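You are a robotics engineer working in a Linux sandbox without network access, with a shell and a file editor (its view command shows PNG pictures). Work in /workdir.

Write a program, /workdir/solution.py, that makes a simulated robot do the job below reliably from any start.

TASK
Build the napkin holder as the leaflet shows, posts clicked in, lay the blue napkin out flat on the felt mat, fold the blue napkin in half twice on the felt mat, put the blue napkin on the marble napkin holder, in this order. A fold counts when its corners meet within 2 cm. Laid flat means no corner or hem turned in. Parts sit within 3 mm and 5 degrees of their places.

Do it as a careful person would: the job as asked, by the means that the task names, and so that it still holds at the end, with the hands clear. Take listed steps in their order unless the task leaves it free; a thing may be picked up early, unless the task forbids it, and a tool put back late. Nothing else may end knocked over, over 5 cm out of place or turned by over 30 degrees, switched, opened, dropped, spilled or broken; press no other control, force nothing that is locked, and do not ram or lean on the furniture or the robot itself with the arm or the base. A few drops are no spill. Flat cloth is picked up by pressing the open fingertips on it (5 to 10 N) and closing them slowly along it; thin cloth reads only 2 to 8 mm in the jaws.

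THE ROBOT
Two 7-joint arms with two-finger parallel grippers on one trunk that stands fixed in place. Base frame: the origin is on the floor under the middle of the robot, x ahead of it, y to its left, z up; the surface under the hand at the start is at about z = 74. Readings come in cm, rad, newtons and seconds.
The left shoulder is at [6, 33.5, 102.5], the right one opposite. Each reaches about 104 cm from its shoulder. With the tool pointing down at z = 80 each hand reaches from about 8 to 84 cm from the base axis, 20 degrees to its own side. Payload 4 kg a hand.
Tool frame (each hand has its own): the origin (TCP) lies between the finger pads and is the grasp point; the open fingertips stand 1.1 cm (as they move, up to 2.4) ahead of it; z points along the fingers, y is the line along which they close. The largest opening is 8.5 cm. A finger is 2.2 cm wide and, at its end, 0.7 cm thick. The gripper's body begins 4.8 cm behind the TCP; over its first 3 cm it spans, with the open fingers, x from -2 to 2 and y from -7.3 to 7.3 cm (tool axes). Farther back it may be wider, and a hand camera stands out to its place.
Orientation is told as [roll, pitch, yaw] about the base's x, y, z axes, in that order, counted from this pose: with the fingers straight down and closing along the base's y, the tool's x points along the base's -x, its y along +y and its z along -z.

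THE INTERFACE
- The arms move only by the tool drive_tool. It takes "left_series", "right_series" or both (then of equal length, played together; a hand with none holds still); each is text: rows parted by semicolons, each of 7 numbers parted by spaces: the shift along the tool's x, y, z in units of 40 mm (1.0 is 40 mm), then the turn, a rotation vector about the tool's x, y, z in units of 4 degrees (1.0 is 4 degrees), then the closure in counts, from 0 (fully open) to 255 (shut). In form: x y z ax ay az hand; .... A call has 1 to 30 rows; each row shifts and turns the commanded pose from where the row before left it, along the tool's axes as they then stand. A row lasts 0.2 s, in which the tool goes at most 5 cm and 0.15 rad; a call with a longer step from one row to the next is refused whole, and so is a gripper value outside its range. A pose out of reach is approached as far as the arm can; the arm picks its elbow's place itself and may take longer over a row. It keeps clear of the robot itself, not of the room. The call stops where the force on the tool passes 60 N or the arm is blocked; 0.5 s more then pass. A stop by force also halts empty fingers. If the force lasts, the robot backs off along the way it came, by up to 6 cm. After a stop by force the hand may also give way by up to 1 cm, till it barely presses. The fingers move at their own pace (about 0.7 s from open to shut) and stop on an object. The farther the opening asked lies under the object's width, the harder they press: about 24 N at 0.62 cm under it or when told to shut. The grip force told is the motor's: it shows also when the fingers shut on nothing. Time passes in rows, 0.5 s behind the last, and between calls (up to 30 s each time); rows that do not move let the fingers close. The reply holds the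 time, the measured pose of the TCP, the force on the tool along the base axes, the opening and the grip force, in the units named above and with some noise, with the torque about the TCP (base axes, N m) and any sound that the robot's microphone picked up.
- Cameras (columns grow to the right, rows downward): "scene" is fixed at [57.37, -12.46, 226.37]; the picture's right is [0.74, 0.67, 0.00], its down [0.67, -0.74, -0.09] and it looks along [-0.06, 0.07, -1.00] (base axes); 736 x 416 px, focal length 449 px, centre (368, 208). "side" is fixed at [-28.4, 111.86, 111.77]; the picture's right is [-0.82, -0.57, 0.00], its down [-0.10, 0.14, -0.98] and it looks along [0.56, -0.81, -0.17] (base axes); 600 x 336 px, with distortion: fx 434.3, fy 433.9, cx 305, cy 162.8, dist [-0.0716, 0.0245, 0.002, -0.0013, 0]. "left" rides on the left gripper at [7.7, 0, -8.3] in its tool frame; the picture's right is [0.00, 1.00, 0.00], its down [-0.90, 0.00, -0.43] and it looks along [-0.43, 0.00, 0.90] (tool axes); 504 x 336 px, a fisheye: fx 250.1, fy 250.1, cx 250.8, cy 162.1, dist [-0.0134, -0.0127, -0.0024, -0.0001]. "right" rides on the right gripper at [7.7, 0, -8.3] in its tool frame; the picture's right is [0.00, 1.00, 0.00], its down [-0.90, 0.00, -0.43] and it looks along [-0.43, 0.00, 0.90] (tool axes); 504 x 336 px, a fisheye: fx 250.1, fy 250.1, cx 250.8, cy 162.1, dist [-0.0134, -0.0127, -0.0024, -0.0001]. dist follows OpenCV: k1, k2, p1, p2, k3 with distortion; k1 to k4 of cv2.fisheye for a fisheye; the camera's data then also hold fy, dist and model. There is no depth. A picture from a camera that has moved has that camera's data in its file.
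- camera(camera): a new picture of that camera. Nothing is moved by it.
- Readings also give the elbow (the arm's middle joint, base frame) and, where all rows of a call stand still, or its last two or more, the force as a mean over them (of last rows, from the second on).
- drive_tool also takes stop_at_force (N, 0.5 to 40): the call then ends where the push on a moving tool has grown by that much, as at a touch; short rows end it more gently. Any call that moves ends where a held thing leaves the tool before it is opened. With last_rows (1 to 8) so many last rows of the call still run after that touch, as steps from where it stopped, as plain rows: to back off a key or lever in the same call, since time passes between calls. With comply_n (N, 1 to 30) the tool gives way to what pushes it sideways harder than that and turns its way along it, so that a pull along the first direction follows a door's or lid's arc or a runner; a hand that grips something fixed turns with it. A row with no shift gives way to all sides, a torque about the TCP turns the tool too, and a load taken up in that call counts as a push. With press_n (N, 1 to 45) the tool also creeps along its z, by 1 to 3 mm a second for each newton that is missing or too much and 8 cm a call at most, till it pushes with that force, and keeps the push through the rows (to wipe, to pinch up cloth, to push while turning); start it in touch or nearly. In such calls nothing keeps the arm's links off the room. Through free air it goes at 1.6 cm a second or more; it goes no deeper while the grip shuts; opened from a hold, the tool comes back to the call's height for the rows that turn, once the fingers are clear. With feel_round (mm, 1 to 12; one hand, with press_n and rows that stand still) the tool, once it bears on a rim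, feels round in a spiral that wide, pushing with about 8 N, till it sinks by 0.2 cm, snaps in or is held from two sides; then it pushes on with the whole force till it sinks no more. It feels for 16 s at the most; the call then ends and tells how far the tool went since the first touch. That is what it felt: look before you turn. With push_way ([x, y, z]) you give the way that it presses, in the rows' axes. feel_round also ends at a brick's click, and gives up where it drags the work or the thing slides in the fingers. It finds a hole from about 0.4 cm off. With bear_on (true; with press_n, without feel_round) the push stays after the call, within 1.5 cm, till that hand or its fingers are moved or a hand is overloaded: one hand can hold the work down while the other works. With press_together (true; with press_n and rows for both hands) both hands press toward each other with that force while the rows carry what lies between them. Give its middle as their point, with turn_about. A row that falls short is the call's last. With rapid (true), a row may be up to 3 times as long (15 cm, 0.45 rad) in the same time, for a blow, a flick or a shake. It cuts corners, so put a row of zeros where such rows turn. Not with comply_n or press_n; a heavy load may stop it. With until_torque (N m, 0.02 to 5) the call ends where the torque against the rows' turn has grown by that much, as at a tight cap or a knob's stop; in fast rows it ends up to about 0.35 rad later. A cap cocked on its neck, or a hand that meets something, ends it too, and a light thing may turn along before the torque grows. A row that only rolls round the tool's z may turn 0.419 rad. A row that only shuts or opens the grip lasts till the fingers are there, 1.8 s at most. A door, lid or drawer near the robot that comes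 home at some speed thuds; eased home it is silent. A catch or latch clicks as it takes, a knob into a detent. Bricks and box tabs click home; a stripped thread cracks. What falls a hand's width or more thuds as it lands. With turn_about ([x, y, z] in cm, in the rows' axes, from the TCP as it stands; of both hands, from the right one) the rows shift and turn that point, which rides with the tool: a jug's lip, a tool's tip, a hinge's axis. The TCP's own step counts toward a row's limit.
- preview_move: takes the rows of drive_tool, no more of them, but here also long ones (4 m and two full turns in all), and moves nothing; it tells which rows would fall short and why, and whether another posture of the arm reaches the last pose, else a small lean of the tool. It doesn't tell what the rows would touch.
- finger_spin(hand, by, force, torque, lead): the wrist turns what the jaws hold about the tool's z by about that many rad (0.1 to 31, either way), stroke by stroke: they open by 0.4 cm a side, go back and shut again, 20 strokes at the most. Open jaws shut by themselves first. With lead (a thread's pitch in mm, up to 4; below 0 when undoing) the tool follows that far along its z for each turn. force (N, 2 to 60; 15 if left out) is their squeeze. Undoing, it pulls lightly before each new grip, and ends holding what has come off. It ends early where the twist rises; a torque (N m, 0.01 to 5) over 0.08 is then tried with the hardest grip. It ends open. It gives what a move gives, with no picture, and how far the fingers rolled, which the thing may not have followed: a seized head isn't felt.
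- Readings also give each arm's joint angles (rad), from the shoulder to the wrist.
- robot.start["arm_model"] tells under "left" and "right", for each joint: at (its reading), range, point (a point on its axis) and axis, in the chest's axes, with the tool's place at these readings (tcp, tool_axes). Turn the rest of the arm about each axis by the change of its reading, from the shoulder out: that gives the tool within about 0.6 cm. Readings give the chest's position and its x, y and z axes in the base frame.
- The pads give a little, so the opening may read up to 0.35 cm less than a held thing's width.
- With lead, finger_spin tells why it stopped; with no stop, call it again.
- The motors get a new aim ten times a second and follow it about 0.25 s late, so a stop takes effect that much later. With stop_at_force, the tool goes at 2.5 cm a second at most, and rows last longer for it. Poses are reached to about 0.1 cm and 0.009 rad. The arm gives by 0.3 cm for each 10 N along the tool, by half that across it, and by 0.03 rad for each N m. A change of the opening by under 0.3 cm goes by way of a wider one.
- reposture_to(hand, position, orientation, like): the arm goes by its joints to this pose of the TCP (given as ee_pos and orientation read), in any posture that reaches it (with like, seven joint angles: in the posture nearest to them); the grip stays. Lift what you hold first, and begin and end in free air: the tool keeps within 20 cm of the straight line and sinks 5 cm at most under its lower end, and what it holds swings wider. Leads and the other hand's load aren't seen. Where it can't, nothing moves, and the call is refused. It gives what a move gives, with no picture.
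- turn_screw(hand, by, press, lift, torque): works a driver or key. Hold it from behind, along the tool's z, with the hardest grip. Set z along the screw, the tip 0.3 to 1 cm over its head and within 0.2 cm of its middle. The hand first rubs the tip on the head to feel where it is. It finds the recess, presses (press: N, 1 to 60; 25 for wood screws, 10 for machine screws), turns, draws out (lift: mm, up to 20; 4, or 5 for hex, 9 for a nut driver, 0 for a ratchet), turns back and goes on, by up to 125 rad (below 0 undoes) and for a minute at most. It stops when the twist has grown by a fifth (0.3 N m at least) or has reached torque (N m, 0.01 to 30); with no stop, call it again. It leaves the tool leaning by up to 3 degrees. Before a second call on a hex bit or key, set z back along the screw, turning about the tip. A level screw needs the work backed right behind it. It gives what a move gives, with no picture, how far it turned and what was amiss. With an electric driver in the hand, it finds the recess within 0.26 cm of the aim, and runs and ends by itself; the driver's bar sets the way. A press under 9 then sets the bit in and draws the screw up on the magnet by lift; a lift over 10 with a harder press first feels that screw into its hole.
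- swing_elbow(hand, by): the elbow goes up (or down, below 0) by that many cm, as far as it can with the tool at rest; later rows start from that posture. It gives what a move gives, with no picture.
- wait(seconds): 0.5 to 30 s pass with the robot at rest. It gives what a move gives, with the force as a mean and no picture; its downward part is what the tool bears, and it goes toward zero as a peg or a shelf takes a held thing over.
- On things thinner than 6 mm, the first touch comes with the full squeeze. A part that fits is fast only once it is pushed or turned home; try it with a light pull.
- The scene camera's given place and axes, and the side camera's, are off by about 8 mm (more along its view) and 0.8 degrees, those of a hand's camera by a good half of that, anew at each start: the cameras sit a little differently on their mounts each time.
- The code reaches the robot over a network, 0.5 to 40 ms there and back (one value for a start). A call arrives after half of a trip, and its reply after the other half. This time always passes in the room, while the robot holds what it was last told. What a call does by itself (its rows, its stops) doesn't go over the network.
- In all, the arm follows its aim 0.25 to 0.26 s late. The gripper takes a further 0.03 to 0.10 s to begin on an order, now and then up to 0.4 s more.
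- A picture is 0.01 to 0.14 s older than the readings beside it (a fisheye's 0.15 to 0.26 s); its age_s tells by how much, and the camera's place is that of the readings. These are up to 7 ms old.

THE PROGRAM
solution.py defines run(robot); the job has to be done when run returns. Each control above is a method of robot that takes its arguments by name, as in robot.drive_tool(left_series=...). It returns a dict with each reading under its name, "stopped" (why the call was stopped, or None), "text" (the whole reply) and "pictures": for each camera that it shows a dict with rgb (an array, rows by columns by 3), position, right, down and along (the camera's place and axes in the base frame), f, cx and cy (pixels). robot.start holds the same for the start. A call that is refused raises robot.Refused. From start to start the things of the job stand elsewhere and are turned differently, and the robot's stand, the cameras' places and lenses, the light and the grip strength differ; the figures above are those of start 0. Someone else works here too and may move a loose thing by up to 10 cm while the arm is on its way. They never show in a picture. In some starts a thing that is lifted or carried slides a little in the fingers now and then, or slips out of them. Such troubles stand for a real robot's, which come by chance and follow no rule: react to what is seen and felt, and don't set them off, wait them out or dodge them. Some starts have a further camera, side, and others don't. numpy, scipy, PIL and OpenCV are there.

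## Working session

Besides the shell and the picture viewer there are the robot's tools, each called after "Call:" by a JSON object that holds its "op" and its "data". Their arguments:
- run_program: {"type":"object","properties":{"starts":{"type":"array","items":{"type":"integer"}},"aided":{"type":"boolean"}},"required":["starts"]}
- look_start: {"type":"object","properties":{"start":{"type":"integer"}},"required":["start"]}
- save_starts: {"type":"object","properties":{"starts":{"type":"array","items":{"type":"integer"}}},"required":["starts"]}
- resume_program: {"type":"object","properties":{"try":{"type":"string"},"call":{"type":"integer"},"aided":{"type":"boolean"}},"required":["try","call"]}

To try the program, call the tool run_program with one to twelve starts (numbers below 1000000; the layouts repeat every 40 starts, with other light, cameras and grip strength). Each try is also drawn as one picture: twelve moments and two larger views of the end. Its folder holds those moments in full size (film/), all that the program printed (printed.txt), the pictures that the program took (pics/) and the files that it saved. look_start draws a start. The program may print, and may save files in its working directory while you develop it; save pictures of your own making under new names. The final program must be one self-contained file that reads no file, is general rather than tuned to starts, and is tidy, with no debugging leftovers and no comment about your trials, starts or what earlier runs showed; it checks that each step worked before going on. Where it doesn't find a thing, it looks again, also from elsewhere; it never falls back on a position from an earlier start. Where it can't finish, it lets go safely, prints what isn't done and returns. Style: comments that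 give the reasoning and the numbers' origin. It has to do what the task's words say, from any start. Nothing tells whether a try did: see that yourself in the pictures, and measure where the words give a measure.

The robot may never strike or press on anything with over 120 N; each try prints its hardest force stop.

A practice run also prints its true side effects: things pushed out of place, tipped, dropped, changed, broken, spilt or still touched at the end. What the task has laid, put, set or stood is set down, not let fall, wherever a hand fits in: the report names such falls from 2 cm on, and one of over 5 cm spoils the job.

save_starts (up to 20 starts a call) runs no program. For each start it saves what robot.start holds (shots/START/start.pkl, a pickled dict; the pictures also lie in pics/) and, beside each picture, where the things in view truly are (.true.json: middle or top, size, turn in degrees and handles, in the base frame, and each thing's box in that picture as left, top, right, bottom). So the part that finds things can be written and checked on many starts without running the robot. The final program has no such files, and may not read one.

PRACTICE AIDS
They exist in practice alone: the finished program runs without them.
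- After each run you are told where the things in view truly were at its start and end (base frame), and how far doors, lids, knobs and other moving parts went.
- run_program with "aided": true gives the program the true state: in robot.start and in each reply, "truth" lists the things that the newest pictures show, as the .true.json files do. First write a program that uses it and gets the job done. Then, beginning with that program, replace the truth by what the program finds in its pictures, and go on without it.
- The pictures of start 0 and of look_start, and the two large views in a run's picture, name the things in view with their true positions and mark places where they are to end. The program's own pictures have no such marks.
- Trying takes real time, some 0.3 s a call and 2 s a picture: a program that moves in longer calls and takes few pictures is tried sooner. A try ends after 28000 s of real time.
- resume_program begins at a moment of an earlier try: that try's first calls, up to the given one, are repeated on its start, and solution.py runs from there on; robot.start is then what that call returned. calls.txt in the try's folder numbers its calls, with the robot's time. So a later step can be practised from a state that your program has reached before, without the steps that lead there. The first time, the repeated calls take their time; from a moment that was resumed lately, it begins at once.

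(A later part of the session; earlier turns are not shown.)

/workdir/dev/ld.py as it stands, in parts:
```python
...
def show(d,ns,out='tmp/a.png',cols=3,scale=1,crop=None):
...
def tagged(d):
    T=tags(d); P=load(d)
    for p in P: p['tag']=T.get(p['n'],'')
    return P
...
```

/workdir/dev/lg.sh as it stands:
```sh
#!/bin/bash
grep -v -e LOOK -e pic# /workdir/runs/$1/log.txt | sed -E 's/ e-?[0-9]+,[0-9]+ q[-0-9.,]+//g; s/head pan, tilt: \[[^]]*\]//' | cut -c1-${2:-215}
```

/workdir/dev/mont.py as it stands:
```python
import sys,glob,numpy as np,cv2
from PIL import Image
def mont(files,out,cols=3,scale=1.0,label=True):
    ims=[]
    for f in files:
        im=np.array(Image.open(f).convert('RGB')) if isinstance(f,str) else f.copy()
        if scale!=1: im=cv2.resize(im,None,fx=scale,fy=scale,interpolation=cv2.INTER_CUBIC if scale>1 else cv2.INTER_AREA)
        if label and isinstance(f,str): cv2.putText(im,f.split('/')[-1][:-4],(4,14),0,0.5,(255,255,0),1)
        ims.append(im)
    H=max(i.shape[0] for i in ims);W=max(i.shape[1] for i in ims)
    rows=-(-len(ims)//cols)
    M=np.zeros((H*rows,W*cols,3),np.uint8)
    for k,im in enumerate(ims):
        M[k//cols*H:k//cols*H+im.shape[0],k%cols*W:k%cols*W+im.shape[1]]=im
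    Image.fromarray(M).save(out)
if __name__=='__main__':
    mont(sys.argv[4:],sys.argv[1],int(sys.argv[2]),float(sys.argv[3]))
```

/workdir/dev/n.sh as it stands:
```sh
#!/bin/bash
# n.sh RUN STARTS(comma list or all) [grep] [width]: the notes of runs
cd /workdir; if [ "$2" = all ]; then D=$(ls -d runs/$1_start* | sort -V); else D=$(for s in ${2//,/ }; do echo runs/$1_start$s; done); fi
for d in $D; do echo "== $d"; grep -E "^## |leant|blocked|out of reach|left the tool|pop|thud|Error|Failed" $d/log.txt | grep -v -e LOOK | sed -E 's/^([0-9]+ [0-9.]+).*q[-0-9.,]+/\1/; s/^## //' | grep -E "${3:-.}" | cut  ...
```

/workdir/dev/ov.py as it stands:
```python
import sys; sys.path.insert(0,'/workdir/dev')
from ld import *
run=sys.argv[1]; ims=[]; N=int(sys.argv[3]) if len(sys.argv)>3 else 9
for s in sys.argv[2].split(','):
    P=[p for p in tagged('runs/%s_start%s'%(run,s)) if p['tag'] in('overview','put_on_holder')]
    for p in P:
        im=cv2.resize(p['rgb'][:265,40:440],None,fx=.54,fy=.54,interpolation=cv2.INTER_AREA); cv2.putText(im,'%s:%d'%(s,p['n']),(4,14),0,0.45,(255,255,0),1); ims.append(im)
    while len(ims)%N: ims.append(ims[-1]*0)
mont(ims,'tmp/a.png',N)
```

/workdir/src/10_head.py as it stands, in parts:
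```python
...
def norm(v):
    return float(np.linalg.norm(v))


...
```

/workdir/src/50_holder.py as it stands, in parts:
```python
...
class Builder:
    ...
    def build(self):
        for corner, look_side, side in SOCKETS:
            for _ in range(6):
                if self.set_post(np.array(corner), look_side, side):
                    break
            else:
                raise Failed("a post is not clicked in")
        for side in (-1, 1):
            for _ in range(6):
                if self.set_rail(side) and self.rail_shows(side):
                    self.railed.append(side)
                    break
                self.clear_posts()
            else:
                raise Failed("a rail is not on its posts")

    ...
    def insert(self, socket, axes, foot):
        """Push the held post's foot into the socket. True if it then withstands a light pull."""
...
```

```bash
cd /workdir && grep -v -e wait -e LOOK -e "pic#" runs/074_start4/log.txt | sed -n '/^19[0-9] /,/^23[0-9] /p' | sed -E 's/\([0-9]+\) drive//; s/ e-?[0-9]+,[0-9]+ q[-0-9.,]+//; s/head pan, tilt: [^]]*\]//; s/, .push_way.: [^]]*\]//' | cut -c1-260 | head -40; python - <<'E'
import sys; sys.path.insert(0,'dev')
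from ld import *
P=[p for p in tagged('runs/074_start4') if p['tag']=='set_post']
print([p['n'] for p in P])
for p in P[3:]:
    print(p['n'],[ {k:v for k,v in t.items() if k not in('name','box')} for t in p['truth'] if t['name']=='brass post'][-1])
show('runs/074_start4',[p['n'] for p in P[3:]],cols=3,scale=1.3,crop=(100,60,404,336))
E
```

```text
192 269.5   | R [53.41, -42.78, 80.1] [0.0, 45.0, 90.6] F[0.2, 0.1, 0.3] o3.00/0 
193 270.2   | R [53.43, -42.52, 79.99] [0.0, 44.9, 90.6] F[-0.1, 0.0, 0.4] o3.00/0 
194 272.0  {'stop_at_force': 3} | R [53.51, -42.46, 78.04] [0.0, 44.9, 90.7] F[-0.1, 1.0, 0.9] o3.00/0  / stopped in row 6 (right hand): FORCE
195 272.8   | R [53.45, -42.5, 78.16] [0.0, 44.9, 90.6] F[0.4, 0.6, 0.2] o3.00/0 
196 273.9   | R [53.46, -42.5, 78.17] [0.0, 45.0, 90.6] F[-0.2, 0.1, -0.2] o1.33/20 
197 274.8   | R [53.38, -42.42, 82.06] [0.0, 45.0, 90.7] F[-0.6, 0.0, -0.4] o1.33/20 
198 275.9   | R [53.39, -45.07, 86.07] [0.0, 45.1, 90.7] F[-0.1, 0.6, -0.2] o1.33/20 
199 280.8   | R [53.43, -45.16, 86.08] [0.0, -45.0, -89.7] F[0.4, -0.1, -1.2] o1.33/19 
200 281.9   | R [57.61, -52.22, 85.02] [-0.1, -45.1, -89.6] F[0.1, -1.0, 0.1] o1.33/20 
## HELD [57.61, -54.2, 82.27] [-0.0, 0.01, 1.0] T[57.6, -54.1, 82.4]
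## SOCKET [65.19, -56.63] [65.3, -56.72]
203 283.9   | R [57.5, -52.07, 84.7] [-0.1, -45.2, -89.6] F[0.1, -0.9, 0.1] o1.33/20 
204 285.6   | R [65.09, -54.65, 84.19] [-0.2, -44.8, -89.2] F[0.3, 0.3, -0.9] o1.33/20 
205 287.2  {'stop_at_force': 6} | R [65.14, -54.52, 83.22] [-0.1, -44.9, -89.2] F[0.1, -0.6, 1.9] o1.33/20  / stopped in row 5 (right hand): FORCE
## depth 0.14 False
206 304.3  {'press_n': 12, 'feel_round': 4} | R [65.42, -54.73, 82.65] [-0.1, -45.2, -92.5] F[-2.2, -0.9, 6.7] o1.35/20 the right tool went since the first touch: [0.3, -0.21, -0.53] / 
## felt 0.71 False
207 305.6  {'stop_at_force': 15} | R [65.43, -54.85, 82.05] [0.1, -45.6, -92.8] F[-1.3, -1.5, 13.0] o1.35/20 
## pushed 1.31 False
208 306.3   | R [65.36, -54.73, 82.0] [-0.1, -45.1, -92.4] F[-0.3, -1.9, 1.5] o1.35/19 
209 307.8  {'stop_at_force': 3} | R [65.53, -54.56, 82.57] [0.0, -44.8, -92.4] F[-0.6, 0.1, -0.6] o1.35/19 
## INSERT False T[65.4, -56.5, 81.1]
210 308.9   | R [65.5, -54.67, 85.32] [-0.1, -44.8, -92.3] F[-0.2, 0.9, -1.4] o1.35/19 
211 310.1   | R [57.37, -52.12, 87.44] [0.2, -44.8, -89.5] F[1.2, -0.1, 0.0] o1.35/20 
## HELD [57.39, -54.19, 85.72] [-0.0, 0.03, 1.0] T[57.4, -54.0, 85.8]
## SOCKET [65.17, -56.62] [65.3, -56.72]
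214 312.1   | R [57.46, -52.21, 83.33] [-0.2, -43.2, -89.2] F[0.5, -0.1, 0.0] o1.35/20 
215 313.9   | R [65.03, -54.6, 82.94] [-0.3, -43.2, -89.3] F[0.1, 0.4, -1.0] o1.35/20 
216 314.6   | R [65.14, -54.55, 83.03] [-0.2, -42.7, -89.3] F[0.4, 0.1, -0.6] o1.35/20 
217 315.3   | R [65.14, -54.53, 83.04] [-0.2, -42.7, -89.3] F[0.5, -0.3, -0.6] o1.35/20 
218 316.0   | R [65.13, -54.52, 83.11] [0.4, -43.2, -89.6] F[0.1, -0.2, -0.7] o1.35/19 
219 317.6  {'stop_at_force': 6} | R [65.17, -54.68, 82.1] [0.4, -43.3, -89.7] F[-0.3, -0.7, 0.9] o1.35/20  / stopped in row 5 (right hand): FORCE
## depth 0.14 False
220 334.7  {'press_n': 12, 'feel_round': 4} | R [65.08, -54.53, 81.47] [0.9, -43.5, -91.8] F[-0.1, -0.9, 7.9] o1.35/19 the right tool went since the first touch: [-0.09, 0.15, -0.61] / 
## felt 0.77 False
221 336.0  {'stop_at_force': 15} | R [65.17, -54.64, 80.52] [0.9, -43.9, -91.9] F[-0.8, -1.8, 12.5] o1.35/20 
## pushed 1.72 False
222 336.8   | R [65.15, -54.67, 80.53] [0.8, -43.5, -91.7] F[1.5, -1.6, 5.5] o1.35/19 
223 338.3  {'stop_at_force': 3} | R [65.03, -54.53, 80.75] [0.3, -43.0, -91.4] F[0.0, 0.2, -1.4] o1.35/19 
## INSERT False T[65.0, -56.7, 80.7]
[46, 76, 103, 130, 142, 155, 202, 213, 227]
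130 {'centre': [58.4, -50.0, 82.0], 'size': [1.4, 1.4, 7.5], 'yaw': -10.0, 'tilt': 1, 'foot_top_z': [78.3, 85.8]}
142 {'centre': [58.4, -50.0, 83.1], 'size': [1.4, 1.4, 7.5], 'yaw': -44.0, 'tilt': 79, 'foot_top_z': [81.4, 84.7]}
155 {'centre': [58.6, -50.0, 85.6], 'size': [1.4, 1.4, 7.5], 'yaw': -44.0, 'tilt': 79, 'foot_top_z': [83.9, 87.3]}
202 {'centre': [57.6, -54.1, 82.4], 'size': [1.4, 1.4, 7.5], 'yaw': 46.0, 'tilt': 0, 'foot_top_z': [78.7, 86.2]}
213 {'centre': [57.4, -54.0, 85.8], 'size': [1.4, 1.4, 7.5], 'yaw': 46.0, 'tilt': 5, 'foot_top_z': [82.0, 89.7]}
227 {'centre': [57.4, -53.8, 86.3], 'size': [1.4, 1.4, 7.5], 'yaw': 44.0, 'tilt': 8, 'foot_top_z': [82.5, 90.2]}
```

View /workdir/tmp/a.png

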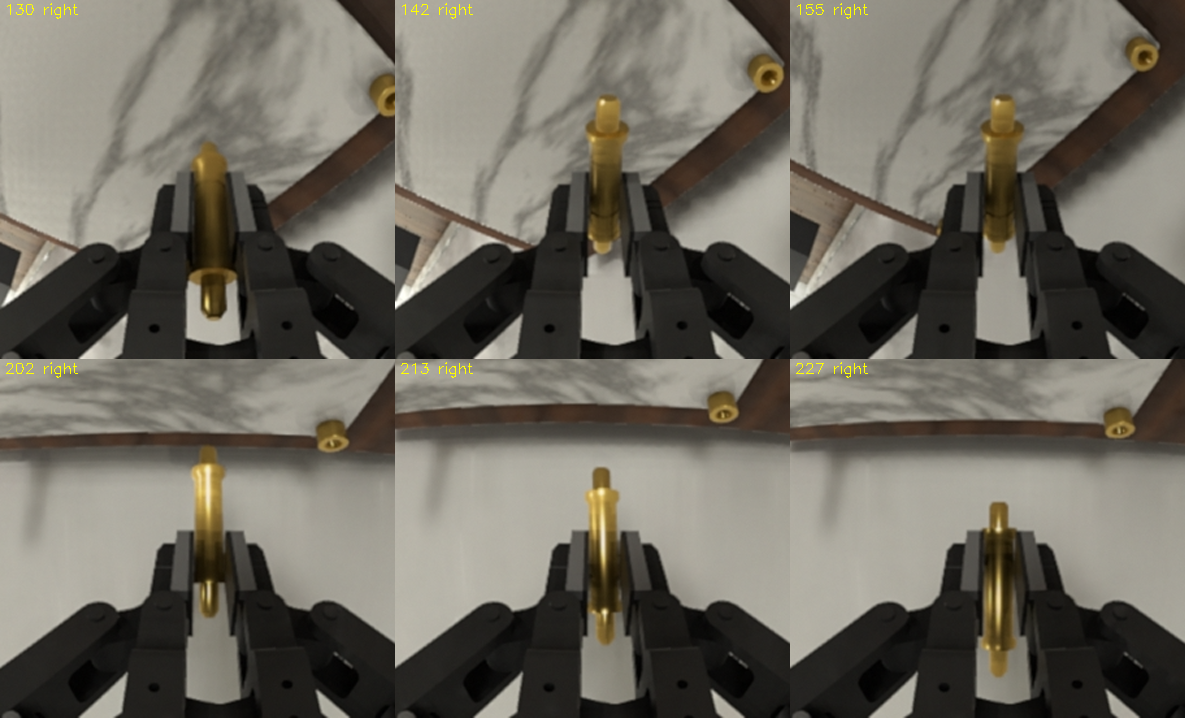

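```bash
cd /workdir && for d in runs/04[0-9]_start* runs/06[0-9]_start* runs/074_start*; do s=$(grep -E "^## (depth|felt|pushed|INSERT)|left the tool" $d/log.txt 2>/dev/null | sed -E 's/^## depth (-?[0-9.]+) True/S/; s/^## depth (-?[0-9.]+) False/d\1/; s/^## felt (-?[0-9.]+) (.).*/f\1\2/; s/^## pushed (-?[0-9.]+) (.).*/p\1\2/; s/^## INSERT True.*/|/; s/^## INSERT False.*/X/; s/^[0-9]+ ([0-9]+).*left the tool.*/<drop@\1>/' | paste -s -d' '); g=$(grep -o -E "o1\.3[0-9]/[0-9]+" $d/log.txt 2>/dev/null| head -1); echo "$s" | grep -q "|\|X" && echo "${d#runs/} $g $s"; done | cut -c1-220; ls runs | sed 's/_start.*//' | uniq -c | awk '$1>3' | paste -s
```

```text
041_start19 o1.33/33 S | d0.41 f1.27T | S |
041_start6 o1.36/41 d1.24 p1.24F X
042_start1 o1.36/30 S | S | S | S |
042_start13 o1.34/41 S | S | d0.38 f1.10T | d0.31 f1.12T |
042_start20 o1.35/42 S | S | d0.18 f1.03T | d0.25 f1.10T |
043_start0 o1.35/24 S | S | S | S | <drop@301>
043_start20 o1.36/42 S | S | d0.42 f1.22T | d0.57 p1.27T | <drop@684> <drop@848>
043_start3 o1.36/22 S | S | S | S | <drop@921>
043_start6 o1.35/41 S | S | S | d0.29 f1.13T |
045_start0 o1.36/24 d1.78 p2.91F X d1.30 p1.46F X d1.08 p1.23F X S | S | S | d0.46 f1.15T |
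045_start1 o1.34/30 S | S | S | S | <drop@189> <drop@246>
045_start11 o1.36/36 d0.18 f1.13T | S | S | d0.29 f1.16T | <drop@332> <drop@368> <drop@625> <drop@989>
045_start12 o1.34/20 <drop@59> <drop@89> S | S | d0.31 f1.08T | <drop@243>
045_start17 o1.35/28 S | S | S | d0.32 f1.10T | <drop@580> <drop@639>
045_start21 o1.34/23 S | S | S | d0.40 f1.13T | <drop@213> <drop@391> <drop@493> <drop@556>
045_start3 o1.32/22 S | S | d0.33 f1.11T | S | <drop@337> <drop@566> <drop@583>
045_start5 o1.36/42 d0.42 f1.21T | S | d0.38 f1.16T | d0.30 f1.10T | <drop@433> <drop@543> <drop@740> <drop@864>
045_start7 o1.33/43 S | S | S | d0.38 f1.13T | <drop@635> <drop@732> <drop@876>
045_start9 o1.35/32 <drop@62> <drop@85> S | S | d0.21 f1.08T | d0.32 f1.10T | <drop@422> <drop@476> <drop@578> <drop@730>
074_start0 o1.37/24 d-0.22 f0.85F p1.04F X d1.82 p3.03F X d1.69 p2.94F X <drop@163> <drop@212> S | S | S | S |
074_start1 o1.36/30 S | d0.02 f1.11T | S | S | <drop@364> <drop@642>
074_start10 o1.34/31 d0.08 f1.13T | S | S | d-0.04 f1.05T | <drop@219>
074_start11 o1.35/36 d-0.02 f1.07T | S | S | S |
074_start12 o1.38/20 S | S | d0.18 f1.10T | d0.36 f1.16T |
074_start2 o1.36/23 S | S | S | d0.21 f1.08T |
074_start4 o1.34/20 d0.13 f1.25T | S | S | d-0.75 f1.66F p1.66F X d1.95 p2.98F X d1.78 p2.86F X d0.14 f0.71F p1.31F X d0.14 f0.77F p1.72F X d0.19 f0.78F p1.46F X
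074_start5 o1.35/42 d0.39 f1.27T | d0.47 f1.25T | S | S |
074_start6 o1.34/41 d-0.07 f1.05T | S | d0.30 f1.07T | S |
074_start7 o1.36/43 S | S | S | S |
074_start8 o1.38/44 d0.14 f1.22T | <drop@112> X <drop@138> d0.15 f1.40T | d0.27 f1.18T | d0.71 p1.08F X d0.78 p1.03F X <drop@346> S |
074_start9 o1.36/32 <drop@69> X <drop@114>
      4 005	     12 007	      4 008	      4 043	     10 045	     12 074
```

```bash
cd /workdir && dev/n.sh 074 8 "HELD|SOCKET|depth|felt|pushed|INSERT|left the|^ON|FAR|RAILS|CLOSE|LYING|thud" 150 | tail -n +8 | head -90
```

```text
CLOSE [[67.28, -39.68]] T[67.3, -39.6, 78.3]
HELD [43.37, -35.06, 79.38] [-0.09, -0.16, 0.98] T[43.3, -35.2, 79.3]
SOCKET [36.86, -28.33] [36.93, -28.1]
78 112.5 stopped in row 3 (right hand): the held thing left the tool
INSERT False T[40.5, -38.6, 76.3]
LYING [(0.91, [40.5, -38.6], 228, 75.5)] T[[36.8, -51.7, 79.5], [40.5, -38.6, 76.3], [67.0, -45.2, 78.3], [66.7, -50.7, 78.3]]
CLOSE [(0.89, [40.51, -38.77], 228)] T[40.5, -38.6, 76.3] T[21.0, -42.0, 87.0, 87.0]
96 138.5 stopped in row 16 (right hand): the held thing left the tool
CLOSE [(0.77, [47.01, -41.06], 149)] T[47.1, -41.0, 76.3] T[21.0, -121.0, 87.0, 87.0]
LYING [(0.77, [47.0, -41.1], 149, 75.5)] T[[36.8, -51.7, 79.5], [47.1, -41.0, 76.3], [67.0, -45.2, 78.3], [66.7, -50.7, 78.3]]
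CLOSE [(0.72, [47.03, -41.1], 148)] T[47.1, -41.0, 76.3] T[21.0, -121.0, 87.0, 87.0]
CLOSE [(0.93, [45.47, -40.12], 89)] T[45.6, -40.0, 76.3] T[21.0, 0.0, 87.0, 87.0]
HELD [44.37, -31.27, 81.89] [0.0, 0.01, 1.0] T[44.4, -31.0, 82.0]
SOCKET [36.83, -28.26] [36.93, -28.1]
depth 0.15 False
felt 1.40 True
INSERT True T[36.8, -28.3, 79.5]
CLOSE [[66.94, -45.18]] T[67.0, -45.2, 78.3]
HELD [53.45, -35.29, 81.99] [-0.0, 0.01, 1.0] T[53.5, -35.3, 82.1]
SOCKET [60.32, -28.39] [60.33, -28.44]
depth 0.27 False
felt 1.18 True
INSERT True T[60.2, -28.3, 79.5]
CLOSE [[66.64, -50.66]] T[66.7, -50.7, 78.3]
HELD [53.36, -45.08, 82.16] [0.0, -0.01, 1.0] T[52.7, -45.6, 79.8]
SOCKET [60.16, -51.92] [59.99, -51.84]
depth 0.71 False
pushed 1.08 False
INSERT False T[60.9, -52.8, 77.9]
HELD [53.43, -44.87, 84.5] [-0.0, -0.0, 1.0] T[52.8, -45.3, 82.2]
SOCKET [60.13, -51.96] [59.99, -51.84]
depth 0.78 False
pushed 1.03 False
INSERT False T[60.8, -52.7, 77.9]
LYING [(0.87, [53.8, -45.0], 46, 75.5)] T[[36.8, -51.7, 79.5], [36.8, -28.3, 79.5], [60.2, -28.3, 79.5], [54.0, -44.8, 76.3]]
CLOSE [(0.88, [53.97, -44.98], 46)] T[54.0, -44.8, 76.3] T[21.0, 104.0, 87.0, -43.0]
CLOSE [(0.9, [48.11, -39.86], 88)] T[48.2, -39.6, 76.3] T[21.0, 104.0, 87.0, -2.0]
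256 346.5 stopped in row 1 (right hand): the held thing left the tool
LYING [(0.88, [46.7, -38.2], 90, 75.5)] T[[36.8, -51.7, 79.5], [36.8, -28.3, 79.5], [60.2, -28.3, 79.5], [46.8, -38.1, 76.3]]
CLOSE [(0.9, [46.73, -38.23], 90)] T[46.8, -38.1, 76.3] T[21.0, 104.0, 87.0, -179.0]
CLOSE [(0.91, [47.88, -40.21], 88)] T[48.0, -40.0, 76.3] T[21.0, 104.0, 87.0, 179.0]
HELD [52.17, -49.12, 82.07] [-0.0, -0.01, 1.0] T[52.2, -49.0, 82.2]
SOCKET [60.27, -51.92] [59.99, -51.84]
depth 1.24 True
INSERT True T[60.2, -51.7, 79.5]
RAILS [[56.5, -17.31], [52.6, -2.59]] T[[52.6, -2.5, 75.0], [56.8, -17.2, 75.0]]
CLOSE [[56.74, -17.26]] T[56.8, -17.2, 75.0]
HELD [47.0, -48.34, 84.28] [1.0, 0.0, -0.0] T[48.2, -48.2, 85.0]
FAR [60.15, -51.88] [60.17, -51.85]
ON 0.53 T[49.8, -51.6, 83.5]
HELD [49.74, -48.37, 84.92] [1.0, 0.0, -0.07] T[49.7, -48.2, 85.5]
FAR [60.15, -51.87] [60.17, -51.85]
ON -0.45 T[48.6, -51.7, 82.3]
HELD [48.63, -48.36, 84.94] [1.0, 0.0, -0.07] T[48.6, -48.2, 85.5]
FAR [60.14, -51.83] [60.17, -51.85]
ON 0.90 T[48.1, -51.7, 83.7]
HELD [48.49, -48.18, 84.96] [1.0, 0.0, -0.07] T[48.4, -48.0, 85.5]
FAR [60.16, -51.85] [60.17, -51.85]
ON -0.50 T[48.5, -51.6, 82.3]
HELD [48.47, -48.33, 85.07] [1.0, 0.0, -0.08] T[48.4, -48.1, 85.6]
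FAR [60.13, -51.85] [60.17, -51.85]
ON -0.45 T[48.5, -51.8, 82.3]
RAILS [[50.52, 8.76], [52.53, -2.63]] T[[52.6, -2.5, 75.0], [50.5, 8.8, 75.0]]
CLOSE [[52.56, -2.62]] T[52.6, -2.5, 75.0]
HELD [48.6, -48.28, 84.52] [1.0, 0.0, -0.03] T[48.5, -48.1, 84.9]
FAR [60.13, -51.87] [60.18, -51.83]
ON -0.24 T[48.4, -51.7, 82.3]
RAILS [[50.61, 8.75]] T[[48.5, -51.7, 82.3], [50.5, 8.8, 75.0]]
CLOSE [[50.46, 8.74]] T[50.5, 8.8, 75.0]
HELD [46.52, -31.94, 84.5] [1.0, 0.0, 0.03] T[48.3, -31.7, 85.1]
FAR [60.2, -28.48] [60.22, -28.4]
ON -0.41 T[50.5, -28.2, 82.2]
HELD [49.49, -31.89, 84.51] [1.0, 0.0, -0.02] T[50.3, -31.7, 85.3]
FAR [60.2, -28.4] [60.22, -28.4]
ON -0.09 T[49.8, -28.1, 83.1]
RAILS [[53.23, 8.76]] T[[48.5, -51.7, 82.3], [53.2, 8.9, 75.0]]
CLOSE [[53.11, 8.8]] T[53.2, 8.9, 75.0]
HELD [48.57, -32.18, 84.52] [1.0, 0.0, -0.03] T[48.5, -32.0, 85.1]
FAR [60.2, -28.47] [60.24, -28.42]
ON -0.44 T[48.6, -28.3, 82.3]
HELD [48.55, -32.0, 84.83] [1.0, 0.0, -0.06] T[48.6, -31.8, 85.6]
FAR [60.19, -28.47] [60.24, -28.42]
ON 0.51 T[48.6, -28.3, 83.4]
HELD [48.71, -31.98, 84.35] [0.99, 0.0, -0.14] T[48.7, -31.8, 85.5]
FAR [60.21, -28.46] [60.24, -28.42]
ON -0.41 T[48.4, -28.2, 82.8]
HELD [48.25, -31.94, 84.71] [0.98, 0.0, -0.19] T[48.3, -31.7, 86.0]
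FAR [60.22, -28.47] [60.24, -28.42]
ON -0.48 T[48.5, -28.1, 83.0]
HELD [48.35, -32.07, 84.76] [0.97, 0.0, -0.22] T[48.4, -31.8, 86.1]
```

```bash
cd /workdir && dev/n.sh 074 11,2,5,12 "PINNED|SHUT|DOWN2|HELP|DOWN3" 175; dev/n.sh 074 7,0,2,12,5,11 "FLAT\?|DONE|SMOOTH|^LAY|HEMS" 110 | cut -c1-110 | grep -v HEMS
```

```text
== runs/074_start11
PINNED T[[44.4, 17.1, 74.7], [44.3, 17.0, 74.9], [43.3, -19.4, 74.7], [43.4, -19.8, 74.6]] 0.5 gaps[0.2, 0.4, 36.4, 36.5, 36.8, 36.9]
SHUT 0.58 0.21 T[[44.3, 17.0, 74.8], [44.3, 16.9, 74.9], [43.9, -16.8, 76.4], [45.2, -19.2, 74.6]] 0.42 gaps[0.1, 3.3, 33.7, 33.8, 36.1, 36.2]
DOWN2 343 T[[44.2, 16.7, 74.6], [44.1, 16.8, 75.0], [44.9, 14.8, 77.0], [52.9, 2.1, 75.8]] 0.23 gaps[0.4, 2.9, 3.1, 15.1, 17.0, 17.2]
PINNED T[[44.2, 16.7, 74.8], [44.2, 16.8, 75.0], [46.3, 19.3, 74.1], [52.9, 3.5, 75.4]] 0.25 gaps[0.2, 3.4, 3.4, 15.8, 15.9, 17.2]
HELP T[[44.2, 16.7, 74.7], [44.2, 16.7, 74.9], [46.3, 19.3, 74.1], [52.8, 3.5, 75.3]] 0.24 gaps[0.2, 3.4, 3.4, 15.8, 15.8, 17.1]
SHUT 0.46 0.37 T[[44.3, 17.2, 74.7], [44.4, 17.4, 74.8], [46.6, 20.0, 74.1], [53.2, 6.2, 76.8]] 0.19 gaps[0.2, 3.5, 3.7, 14.3, 14.4, 15.5]
DOWN3 390 T[[34.7, -46.6, 75.7], [34.7, -48.6, 75.7], [31.8, -47.9, 75.7], [46.9, -40.4, 78.2]] 0.22 gaps[2.0, 3.0, 3.2, 13.9, 14.9, 17.0]
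== runs/074_start2
PINNED T[[47.9, 16.7, 74.6], [47.8, -20.0, 74.6], [47.7, -20.1, 74.7], [47.5, 16.7, 74.6]] 0.5 gaps[0.2, 0.4, 36.7, 36.7, 36.8, 36.8]
SHUT 0.20 0.19 T[[47.9, 16.7, 74.6], [49.4, -17.2, 75.3], [48.0, -17.2, 75.6], [47.1, 16.1, 74.6]] 0.41 gaps[1.0, 1.4, 33.3, 33.4, 33.9, 33.9]
DOWN2 413 T[[47.8, 16.2, 74.6], [49.3, 13.7, 76.0], [47.9, 13.9, 76.3], [46.9, 15.6, 74.6]] 0.26 gaps[1.1, 1.4, 2.6, 2.9, 3.2, 3.4]
PINNED T[[47.7, 16.2, 74.6], [48.4, 14.9, 75.1], [48.4, 16.0, 74.8], [46.9, 15.6, 74.6]] 0.26 gaps[0.8, 1.0, 1.1, 1.6, 1.6, 1.7]
HELP T[[47.7, 16.2, 74.6], [48.4, 14.7, 75.2], [48.4, 16.0, 74.8], [46.9, 15.6, 74.6]] 0.25 gaps[0.8, 1.0, 1.4, 1.6, 1.8, 1.8]
SHUT 1.13 0.73 T[[47.7, 16.2, 74.6], [48.5, 15.2, 75.2], [48.6, 16.5, 74.7], [47.0, 16.0, 74.6]] 0.2 gaps[0.7, 1.0, 1.4, 1.4, 1.7, 1.8]
DOWN3 460 T[[49.9, -49.1, 75.7], [49.2, -48.3, 76.3], [48.7, -48.1, 75.8], [49.5, -49.6, 75.8]] 0.21 gaps[0.6, 0.7, 1.2, 1.4, 1.6, 1.7]
== runs/074_start5
PINNED T[[43.7, 16.8, 74.6], [43.3, 16.8, 75.0], [43.4, -19.5, 75.2], [43.6, -19.8, 74.8]] 0.49 gaps[0.5, 0.6, 36.3, 36.3, 36.6, 36.6]
SHUT 0.20 0.22 T[[43.5, 16.4, 74.6], [43.1, 16.4, 75.0], [43.4, -16.6, 77.1], [43.6, -16.7, 76.6]] 0.43 gaps[0.5, 0.6, 33.1, 33.1, 33.1, 33.2]
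DOWN2 354 T[[43.5, 16.4, 74.6], [43.1, 16.5, 75.0], [43.4, 14.9, 77.7], [43.6, 14.7, 77.4]] 0.24 gaps[0.4, 0.6, 3.0, 3.2, 3.3, 3.4]
PINNED T[[43.4, 16.4, 74.6], [43.1, 16.6, 74.7], [44.0, 17.7, 74.6], [43.1, 16.8, 74.7]] 0.25 gaps[0.2, 0.4, 0.5, 1.3, 1.4, 1.4]
HELP T[[43.4, 16.4, 74.6], [43.1, 16.6, 74.7], [44.0, 17.7, 74.6], [43.1, 16.8, 74.8]] 0.24 gaps[0.2, 0.4, 0.5, 1.3, 1.4, 1.4]
SHUT 0.20 0.28 T[[43.4, 16.4, 74.6], [43.1, 16.7, 74.7], [44.1, 17.8, 74.6], [43.2, 17.0, 74.7]] 0.19 gaps[0.3, 0.4, 0.6, 1.2, 1.5, 1.6]
DOWN3 401 T[[45.0, -47.7, 75.7], [44.9, -48.3, 75.8], [43.9, -48.2, 75.7], [44.0, -48.6, 75.8]] 0.21 gaps[0.4, 0.6, 0.9, 1.0, 1.2, 1.3]
== runs/074_start12
PINNED T[[48.2, 11.7, 74.6], [49.3, -23.5, 75.2], [47.7, -24.1, 75.3], [47.9, 11.8, 74.7]] 0.5 gaps[0.3, 1.7, 35.2, 35.3, 35.8, 35.9]
SHUT 0.41 0.22 T[[48.4, 11.4, 74.6], [48.8, -22.7, 75.0], [47.7, -22.6, 76.3], [48.2, 11.5, 74.7]] 0.43 gaps[0.2, 1.7, 34.0, 34.1, 34.1, 34.2]
DOWN2 389 T[[48.4, 11.2, 74.6], [48.8, 8.9, 75.5], [47.8, 9.7, 77.0], [48.2, 11.4, 74.7]] 0.26 gaps[0.3, 2.0, 2.5, 2.7, 2.9, 2.9]
PINNED T[[48.4, 11.2, 74.6], [48.3, 9.8, 75.1], [48.2, 11.5, 74.8], [48.2, 11.4, 74.7]] 0.25 gaps[0.1, 0.3, 0.4, 1.5, 1.7, 1.7]
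HELP T[[48.4, 11.2, 74.6], [48.3, 9.8, 75.1], [48.3, 11.5, 74.8], [48.2, 11.3, 74.7]] 0.24 gaps[0.2, 0.2, 0.4, 1.5, 1.6, 1.7]
SHUT 0.56 0.67 T[[48.4, 11.2, 74.6], [48.3, 9.9, 75.1], [48.3, 11.6, 74.8], [48.2, 11.5, 74.7]] 0.19 gaps[0.2, 0.4, 0.5, 1.4, 1.7, 1.7]
DOWN3 435 T[[49.6, -53.2, 75.8], [49.5, -52.8, 76.2], [48.6, -52.7, 75.9], [48.9, -52.9, 75.8]] 0.21 gaps[0.4, 0.6, 0.7, 0.8, 1.0, 1.1]
== runs/074_start7
FLAT? 0.17 6.56 18.76 3.15 False False
LAY 0 33.18 [-0.3, -1.4, 0.8] [0.1, 2.6, -0.6] 0.20 0.20
DONE True 362 574.20
FLAT? 0.93 34.21 48.92 3.37 True False
LAY 180 31.48 [0.4, -1.3, 0.1] [-0.2, 1.6, 1.0] 0.20 0.19
DONE True 395 631.10
FLAT? 0.91 33.33 48.13 3.47 False False
LAY 0 33.75 [0.3, -0.9, -0.2] [0.2, 2.0, -0.2] 0.25 0.22
DONE True 428 691.00
FLAT? 0.93 34.62 49.39 3.29 True False
LAY 180 31.62 [-0.4, -2.0, -0.6] [-0.2, 1.3, -0.1] 0.22 0.18
DONE True 461 746.40
FLAT? 0.89 29.20 46.34 1.14 False False
LAY 0 33.67 [-0.4, -1.5, 0.0] [0.1, 1.0, -0.3] 0.17 0.20
DONE True 494 802.20
FLAT? 0.97 35.05 50.08 0.97 True False
SMOOTH -1 [-1.08, 0.87, 0.0] [-0.51, -0.31, 0.0]
FLAT? 0.97 34.93 50.17 0.89 True False
SMOOTH 1 [0.89, 0.43, 0.0] [0.53, -0.37, 0.0]
FLAT? 0.98 35.13 50.17 0.92 True False
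LAY 0 32.27 [-0.7, -1.7, -0.1] [-0.4, 1.6, -0.2] 0.17 0.21
DONE True 579 942.80
== runs/074_start0
FLAT? 0.18 8.78 20.70 3.13 False False
DONE False 484 740.30
FLAT? 0.27 6.24 35.98 4.44 False False
LAY -1 30.60 [-0.4, -0.3, -0.1] [1.1, 1.6, -0.4] 0.19 0.18
DONE True 584 942.30
== runs/074_start2
FLAT? 0.16 7.45 22.16 3.64 False False
LAY 0 28.54 [0.0, -0.7, -0.5] [-0.3, 0.5, 0.3] 0.18 0.19
DONE True 293 438.10
FLAT? 0.80 28.66 45.60 2.48 True False
LAY 180 33.11 [-0.4, -1.5, 0.6] [-0.4, 1.3, -0.3] 0.21 0.19
DONE True 327 497.20
FLAT? 0.94 35.05 50.08 1.98 True True
SMOOTH 1 [0.83, 1.02, 0.0] [0.8, -0.26, 0.0]
FLAT? 0.95 35.05 50.36 1.89 True True
SMOOTH -1 [-0.41, 1.06, 0.0] [-0.53, -0.5, 0.0]
FLAT? 0.96 35.49 50.48 1.50 True True
SMOOTH 1 [0.58, 0.63, 0.0] [0.41, -0.2, 0.0]
FLAT? 0.97 35.36 50.47 1.38 True True
SMOOTH -1 [-0.53, 0.68, 0.0] [-0.45, -0.57, 0.0]
FLAT? 0.97 35.67 50.46 1.19 True True
== runs/074_start12
FLAT? 0.18 7.22 21.94 3.91 False False
LAY -1 28.23 [0.0, -0.1, 0.4] [-0.1, -0.3, 0.4] 0.21 0.28
DONE True 304 477.10
FLAT? 0.81 27.49 44.98 2.11 True True
LAY 179 33.51 [-0.3, -0.8, -0.4] [0.5, 1.8, -0.9] 0.19 0.20
DONE True 338 538.90
FLAT? 0.98 34.97 50.38 0.54 True True
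SMOOTH 1 [1.01, 0.78, 0.0] [1.08, -0.85, 0.0]
FLAT? 0.99 35.78 50.62 0.43 True True
FLAT? 0.99 35.69 50.61 0.45 True True
== runs/074_start5
FLAT? 0.18 10.98 20.79 3.20 False False
LAY 0 33.40 [0.5, -1.5, -0.4] [0.0, 0.4, 0.7] 0.17 0.17
DONE True 320 484.80
FLAT? 0.96 35.26 49.86 0.66 True True
== runs/074_start11
FLAT? 0.18 10.11 20.39 3.58 False False
LAY 0 33.73 [0.5, -1.9, 0.5] [0.1, 1.4, -0.2] 0.21 0.21
DONE True 309 489.70
FLAT? 0.97 35.26 50.06 0.59 True True
```

```bash
cd /workdir && python dev/ov.py 074 7,0,2,12,5,11 9
```

```text
(no output)
```

View /workdir/tmp/a.png

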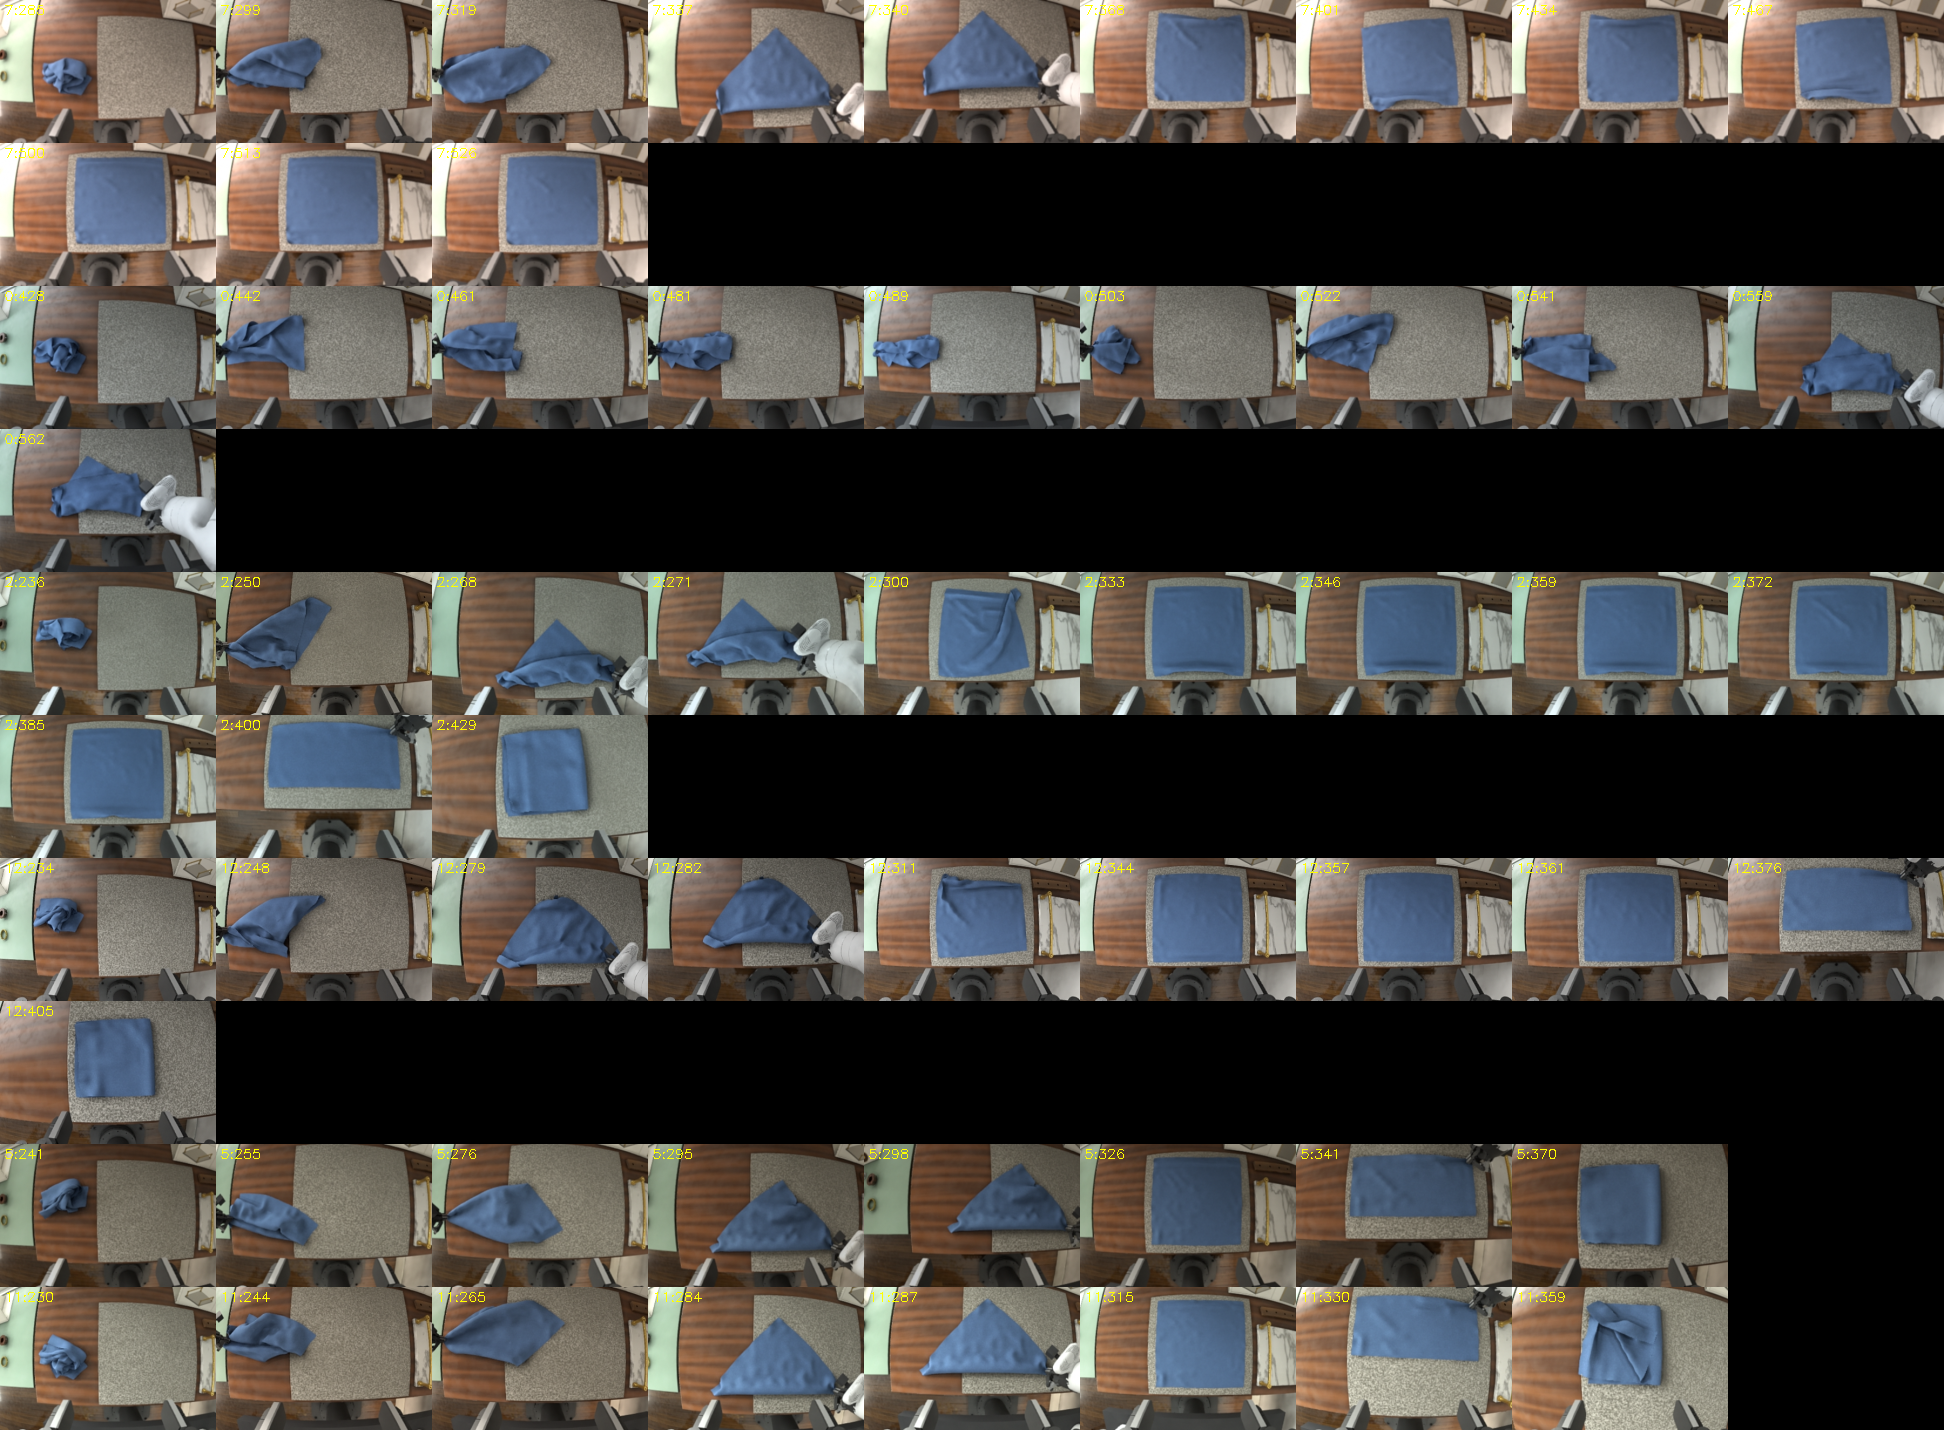

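```bash
cd /workdir && cat src/30_vision* | sed -n 1,95p; cat dev/t_parts.py | head -30; nproc
```

```text
# ---------------------------------------------------------------------------------------------
# Cameras
# ---------------------------------------------------------------------------------------------

CAMERA_IN_TOOL = np.array([7.7, 0.0, -8.3])


def tip_ahead(opening):
    """How far the fingertips stand ahead of the TCP (felt by touching the table)."""
    return float(np.interp(opening, [0.0, 3.0, 4.5, 6.5, 8.5], [2.45, 2.45, 2.25, 1.8, 1.1]))


class Grid:
    """A level raster over the table: rows run along x, columns along y."""

    def __init__(self, middle, half, step):
        half = np.broadcast_to(half, 2)
        self.low, self.step = np.asarray(middle[:2], float) - half, step
        self.shape = tuple(int(2 * h / step) + 1 for h in half)

    def points(self):
        return self.place(np.indices(self.shape).transpose(1, 2, 0))

    def place(self, cell):
        return self.low + np.asarray(cell) * self.step

    def cell(self, xy):
        return (np.asarray(xy)[..., :2] - self.low) / self.step

    def sample(self, image, xy):
        cell = self.cell(xy)
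        return ndimage.map_coordinates(image.astype(np.float32), [cell[..., 0], cell[..., 1]], order=1)

    def blur(self, image, sigma):
        return cv2.GaussianBlur(image.astype(np.float32), (0, 0), sigma / self.step)


class View:
    """One picture of a hand camera, with the geometry that belongs to it."""

    def __init__(self, picture, pose, opening, mount=np.zeros(6), balance=np.ones(3)):
        self.picture, self.pose, self.opening = picture, pose, opening
        self.rgb = picture["rgb"].astype(np.float32) * np.float32(balance)
        self.focal = np.array([picture["f"], picture.get("fy", picture["f"])])
        self.centre = np.array([picture["cx"], picture["cy"]])
        self.dist = np.array(picture["dist"], float)
        self.remount(mount)
        self.clear = self._clear_pixels()

    def rebalanced(self, balance):
        return View(self.picture, self.pose, self.opening, self.mount, balance)

    def remount(self, mount):
        """Apply the camera's error on its mount: a shift and a turn in the camera's own axes."""
        self.mount = mount
        axes = np.array([self.picture[k] for k in ("right", "down", "along")], float).T
        self.origin = np.array(self.picture["position"], float) + axes @ mount[:3]
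        self.axes = axes @ turn(mount[3:])

    def _spread(self, angle):
        k, square = self.dist, angle * angle
        return 1 + square * (k[0] + square * (k[1] + square * (k[2] + square * k[3])))

    def project(self, points):
        local = (np.asarray(points, float) - self.origin) @ self.axes
        side = np.maximum(np.hypot(local[..., 0], local[..., 1]), 1e-9)
        angle = np.minimum(np.arctan2(side, local[..., 2]), 1.5)
        return local[..., :2] * (angle * self._spread(angle) / side)[..., None] * self.focal + self.centre

    def ray(self, pixels):
        flat = (np.asarray(pixels, float) - self.centre) / self.focal
        radius = np.maximum(np.linalg.norm(flat, axis=-1), 1e-9)
        angle = radius
        for _ in range(6):
            angle = radius / self._spread(angle)
        return np.concatenate([flat * (np.sin(angle) / radius)[..., None], np.cos(angle)[..., None]], -1) @ self.axes.T

    def on_plane(self, pixels, z):
        ray = self.ray(pixels)
        return (self.origin + ray * ((z - self.origin[2]) / ray[..., 2])[..., None])[..., :2]

    def _clear_pixels(self):
        """The pixels inside the lens's circle that the hand's own fingers leave free."""
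        clear = np.zeros(self.rgb.shape[:2], np.uint8)
        cv2.circle(clear, tuple(int(c) for c in self.centre), int(0.99 * self.focal[0]), 1, -1)
        gap, tip = self.opening / 2, tip_ahead(self.opening)
        pad = [(1.3, gap - 0.15, tip + 0.2), (1.3, gap + 1.0, tip + 0.2), (1.3, gap + 1.9, tip - 1.8),
               (1.3, gap - 0.15, tip - 4.0), (1.3, gap + 2.1, tip - 4.0)]
        links = [(1.9, gap - 0.3, tip - 3.4), (1.9, gap + 3.0, tip - 3.2), (2.0, 7.4, tip - 5.0),
                 (2.0, 7.4, -8.5), (2.0, 0.6, -8.5)]
        for part in (pad, links):
            for side in (-1, 1):
                corners = np.array([(x * front, y * side, z) for x, y, z in part for front in (-1, 1)])
                pixels = self.project(self.pose[0] + corners @ self.pose[1].T)
import sys,time; sys.path.insert(0,'/workdir')
from dev.ld import *
for f in ('10_head','20_motion','30_vision','35_parts'): exec(open(f'/workdir/src/{f}.py').read())
def mkview(p,**k):
    s=p['state'];h=p['cam']
    return View(p['pic'],(np.array(s[h+'_ee_pos']),Rotation.from_euler('xyz',s[h+'_orientation']).as_matrix()@FINGERS_DOWN),s[h+'_opening'],**k)
def T(p,name): return [t for t in p['truth'] if t['name']==name]
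def r(v,n=2): return None if v is None else np.round(v,n).tolist()
C=pickle.load(open('tmp/cal.pkl','rb'))
def runs():
    for d in sorted(glob.glob('runs/007_*')):
        P=tagged(d); mount,bal=np.zeros(6),C[d][1]
        yield d[9:],P,(lambda tag,P=P,mount=mount,bal=bal:[(p,mkview(p,mount=mount,balance=bal)) for p in P if p['tag']==tag and p['cam']=='right'])
if __name__=='__main__':
  for d,P,G in runs():
    t0=time.time(); sc=[p for p in P if p['cam']=='scene'][0]
    m=find_mat(G('over')[0][1])
    print(d,'mat',m and (r(m.middle-T(sc,'felt mat')[0]['top'][:2],1),r(m.yaw/DEG,1)),end=' '); H=np.array(T(sc,'marble napkin holder')[0]['top'][:2])
    for tag in ('over','holder','holder_posts'):
        h=find_holder(G(tag)[0][1]); print('H',h and (r(h.middle-H,1),r(h.yaw/DEG,0)),end=' ')
    V=G('posts'); ps=find_standing_posts([v for p,v in V],H+(20,0),18,POST_IN_BLOCK_Z); tp=np.array([t['centre'][:2] for t in T(V[0][0],'brass post')])
    print('posts',[r(min(np.linalg.norm(tp-q,axis=1))) for q in ps],end=' ')
    p,v=G('rails')[0]; rs=find_rails(v,m.middle,30,75.0); tp=np.array([t['centre'][:2] for t in T(p,'brass rail')])
    print('rails',[r(min(np.linalg.norm(tp-q.middle,axis=1))) for q in rs],'%.1fs'%(time.time()-t0))
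2
```

```bash
cd /workdir && python - <<'E'
import sys; sys.path.insert(0,'dev')
from ld import *
ims=[]
for s,tag in ((8,'set_post'),(0,'set_post'),(8,'set_rail'),(1,'set_rail')):
    P=[p for p in tagged('runs/074_start%d'%s) if p['tag']==tag]
    for p in P[:7]:
        tcp=np.array(p['state']['right_ee_pos'])
        T=min([t for t in p['truth'] if t['name']==('brass post' if tag=='set_post' else 'brass rail')],key=lambda t:np.linalg.norm(np.array(t['centre'])-tcp))
        im=p['rgb'][:,150:354].copy(); cv2.putText(im,'%d:%d t%s'%(s,p['n'],T.get('tilt')),(4,14),0,0.5,(255,255,0),1); cv2.putText(im,str((np.array(T['centre'])-tcp).round(1)),(4,330),0,0.5,(255,255,0),1); ims.append(im)
    while len(ims)%7: ims.append(ims[-1]*0)
mont(ims,'tmp/a.png',7)
E
```

```text
(no output)
```

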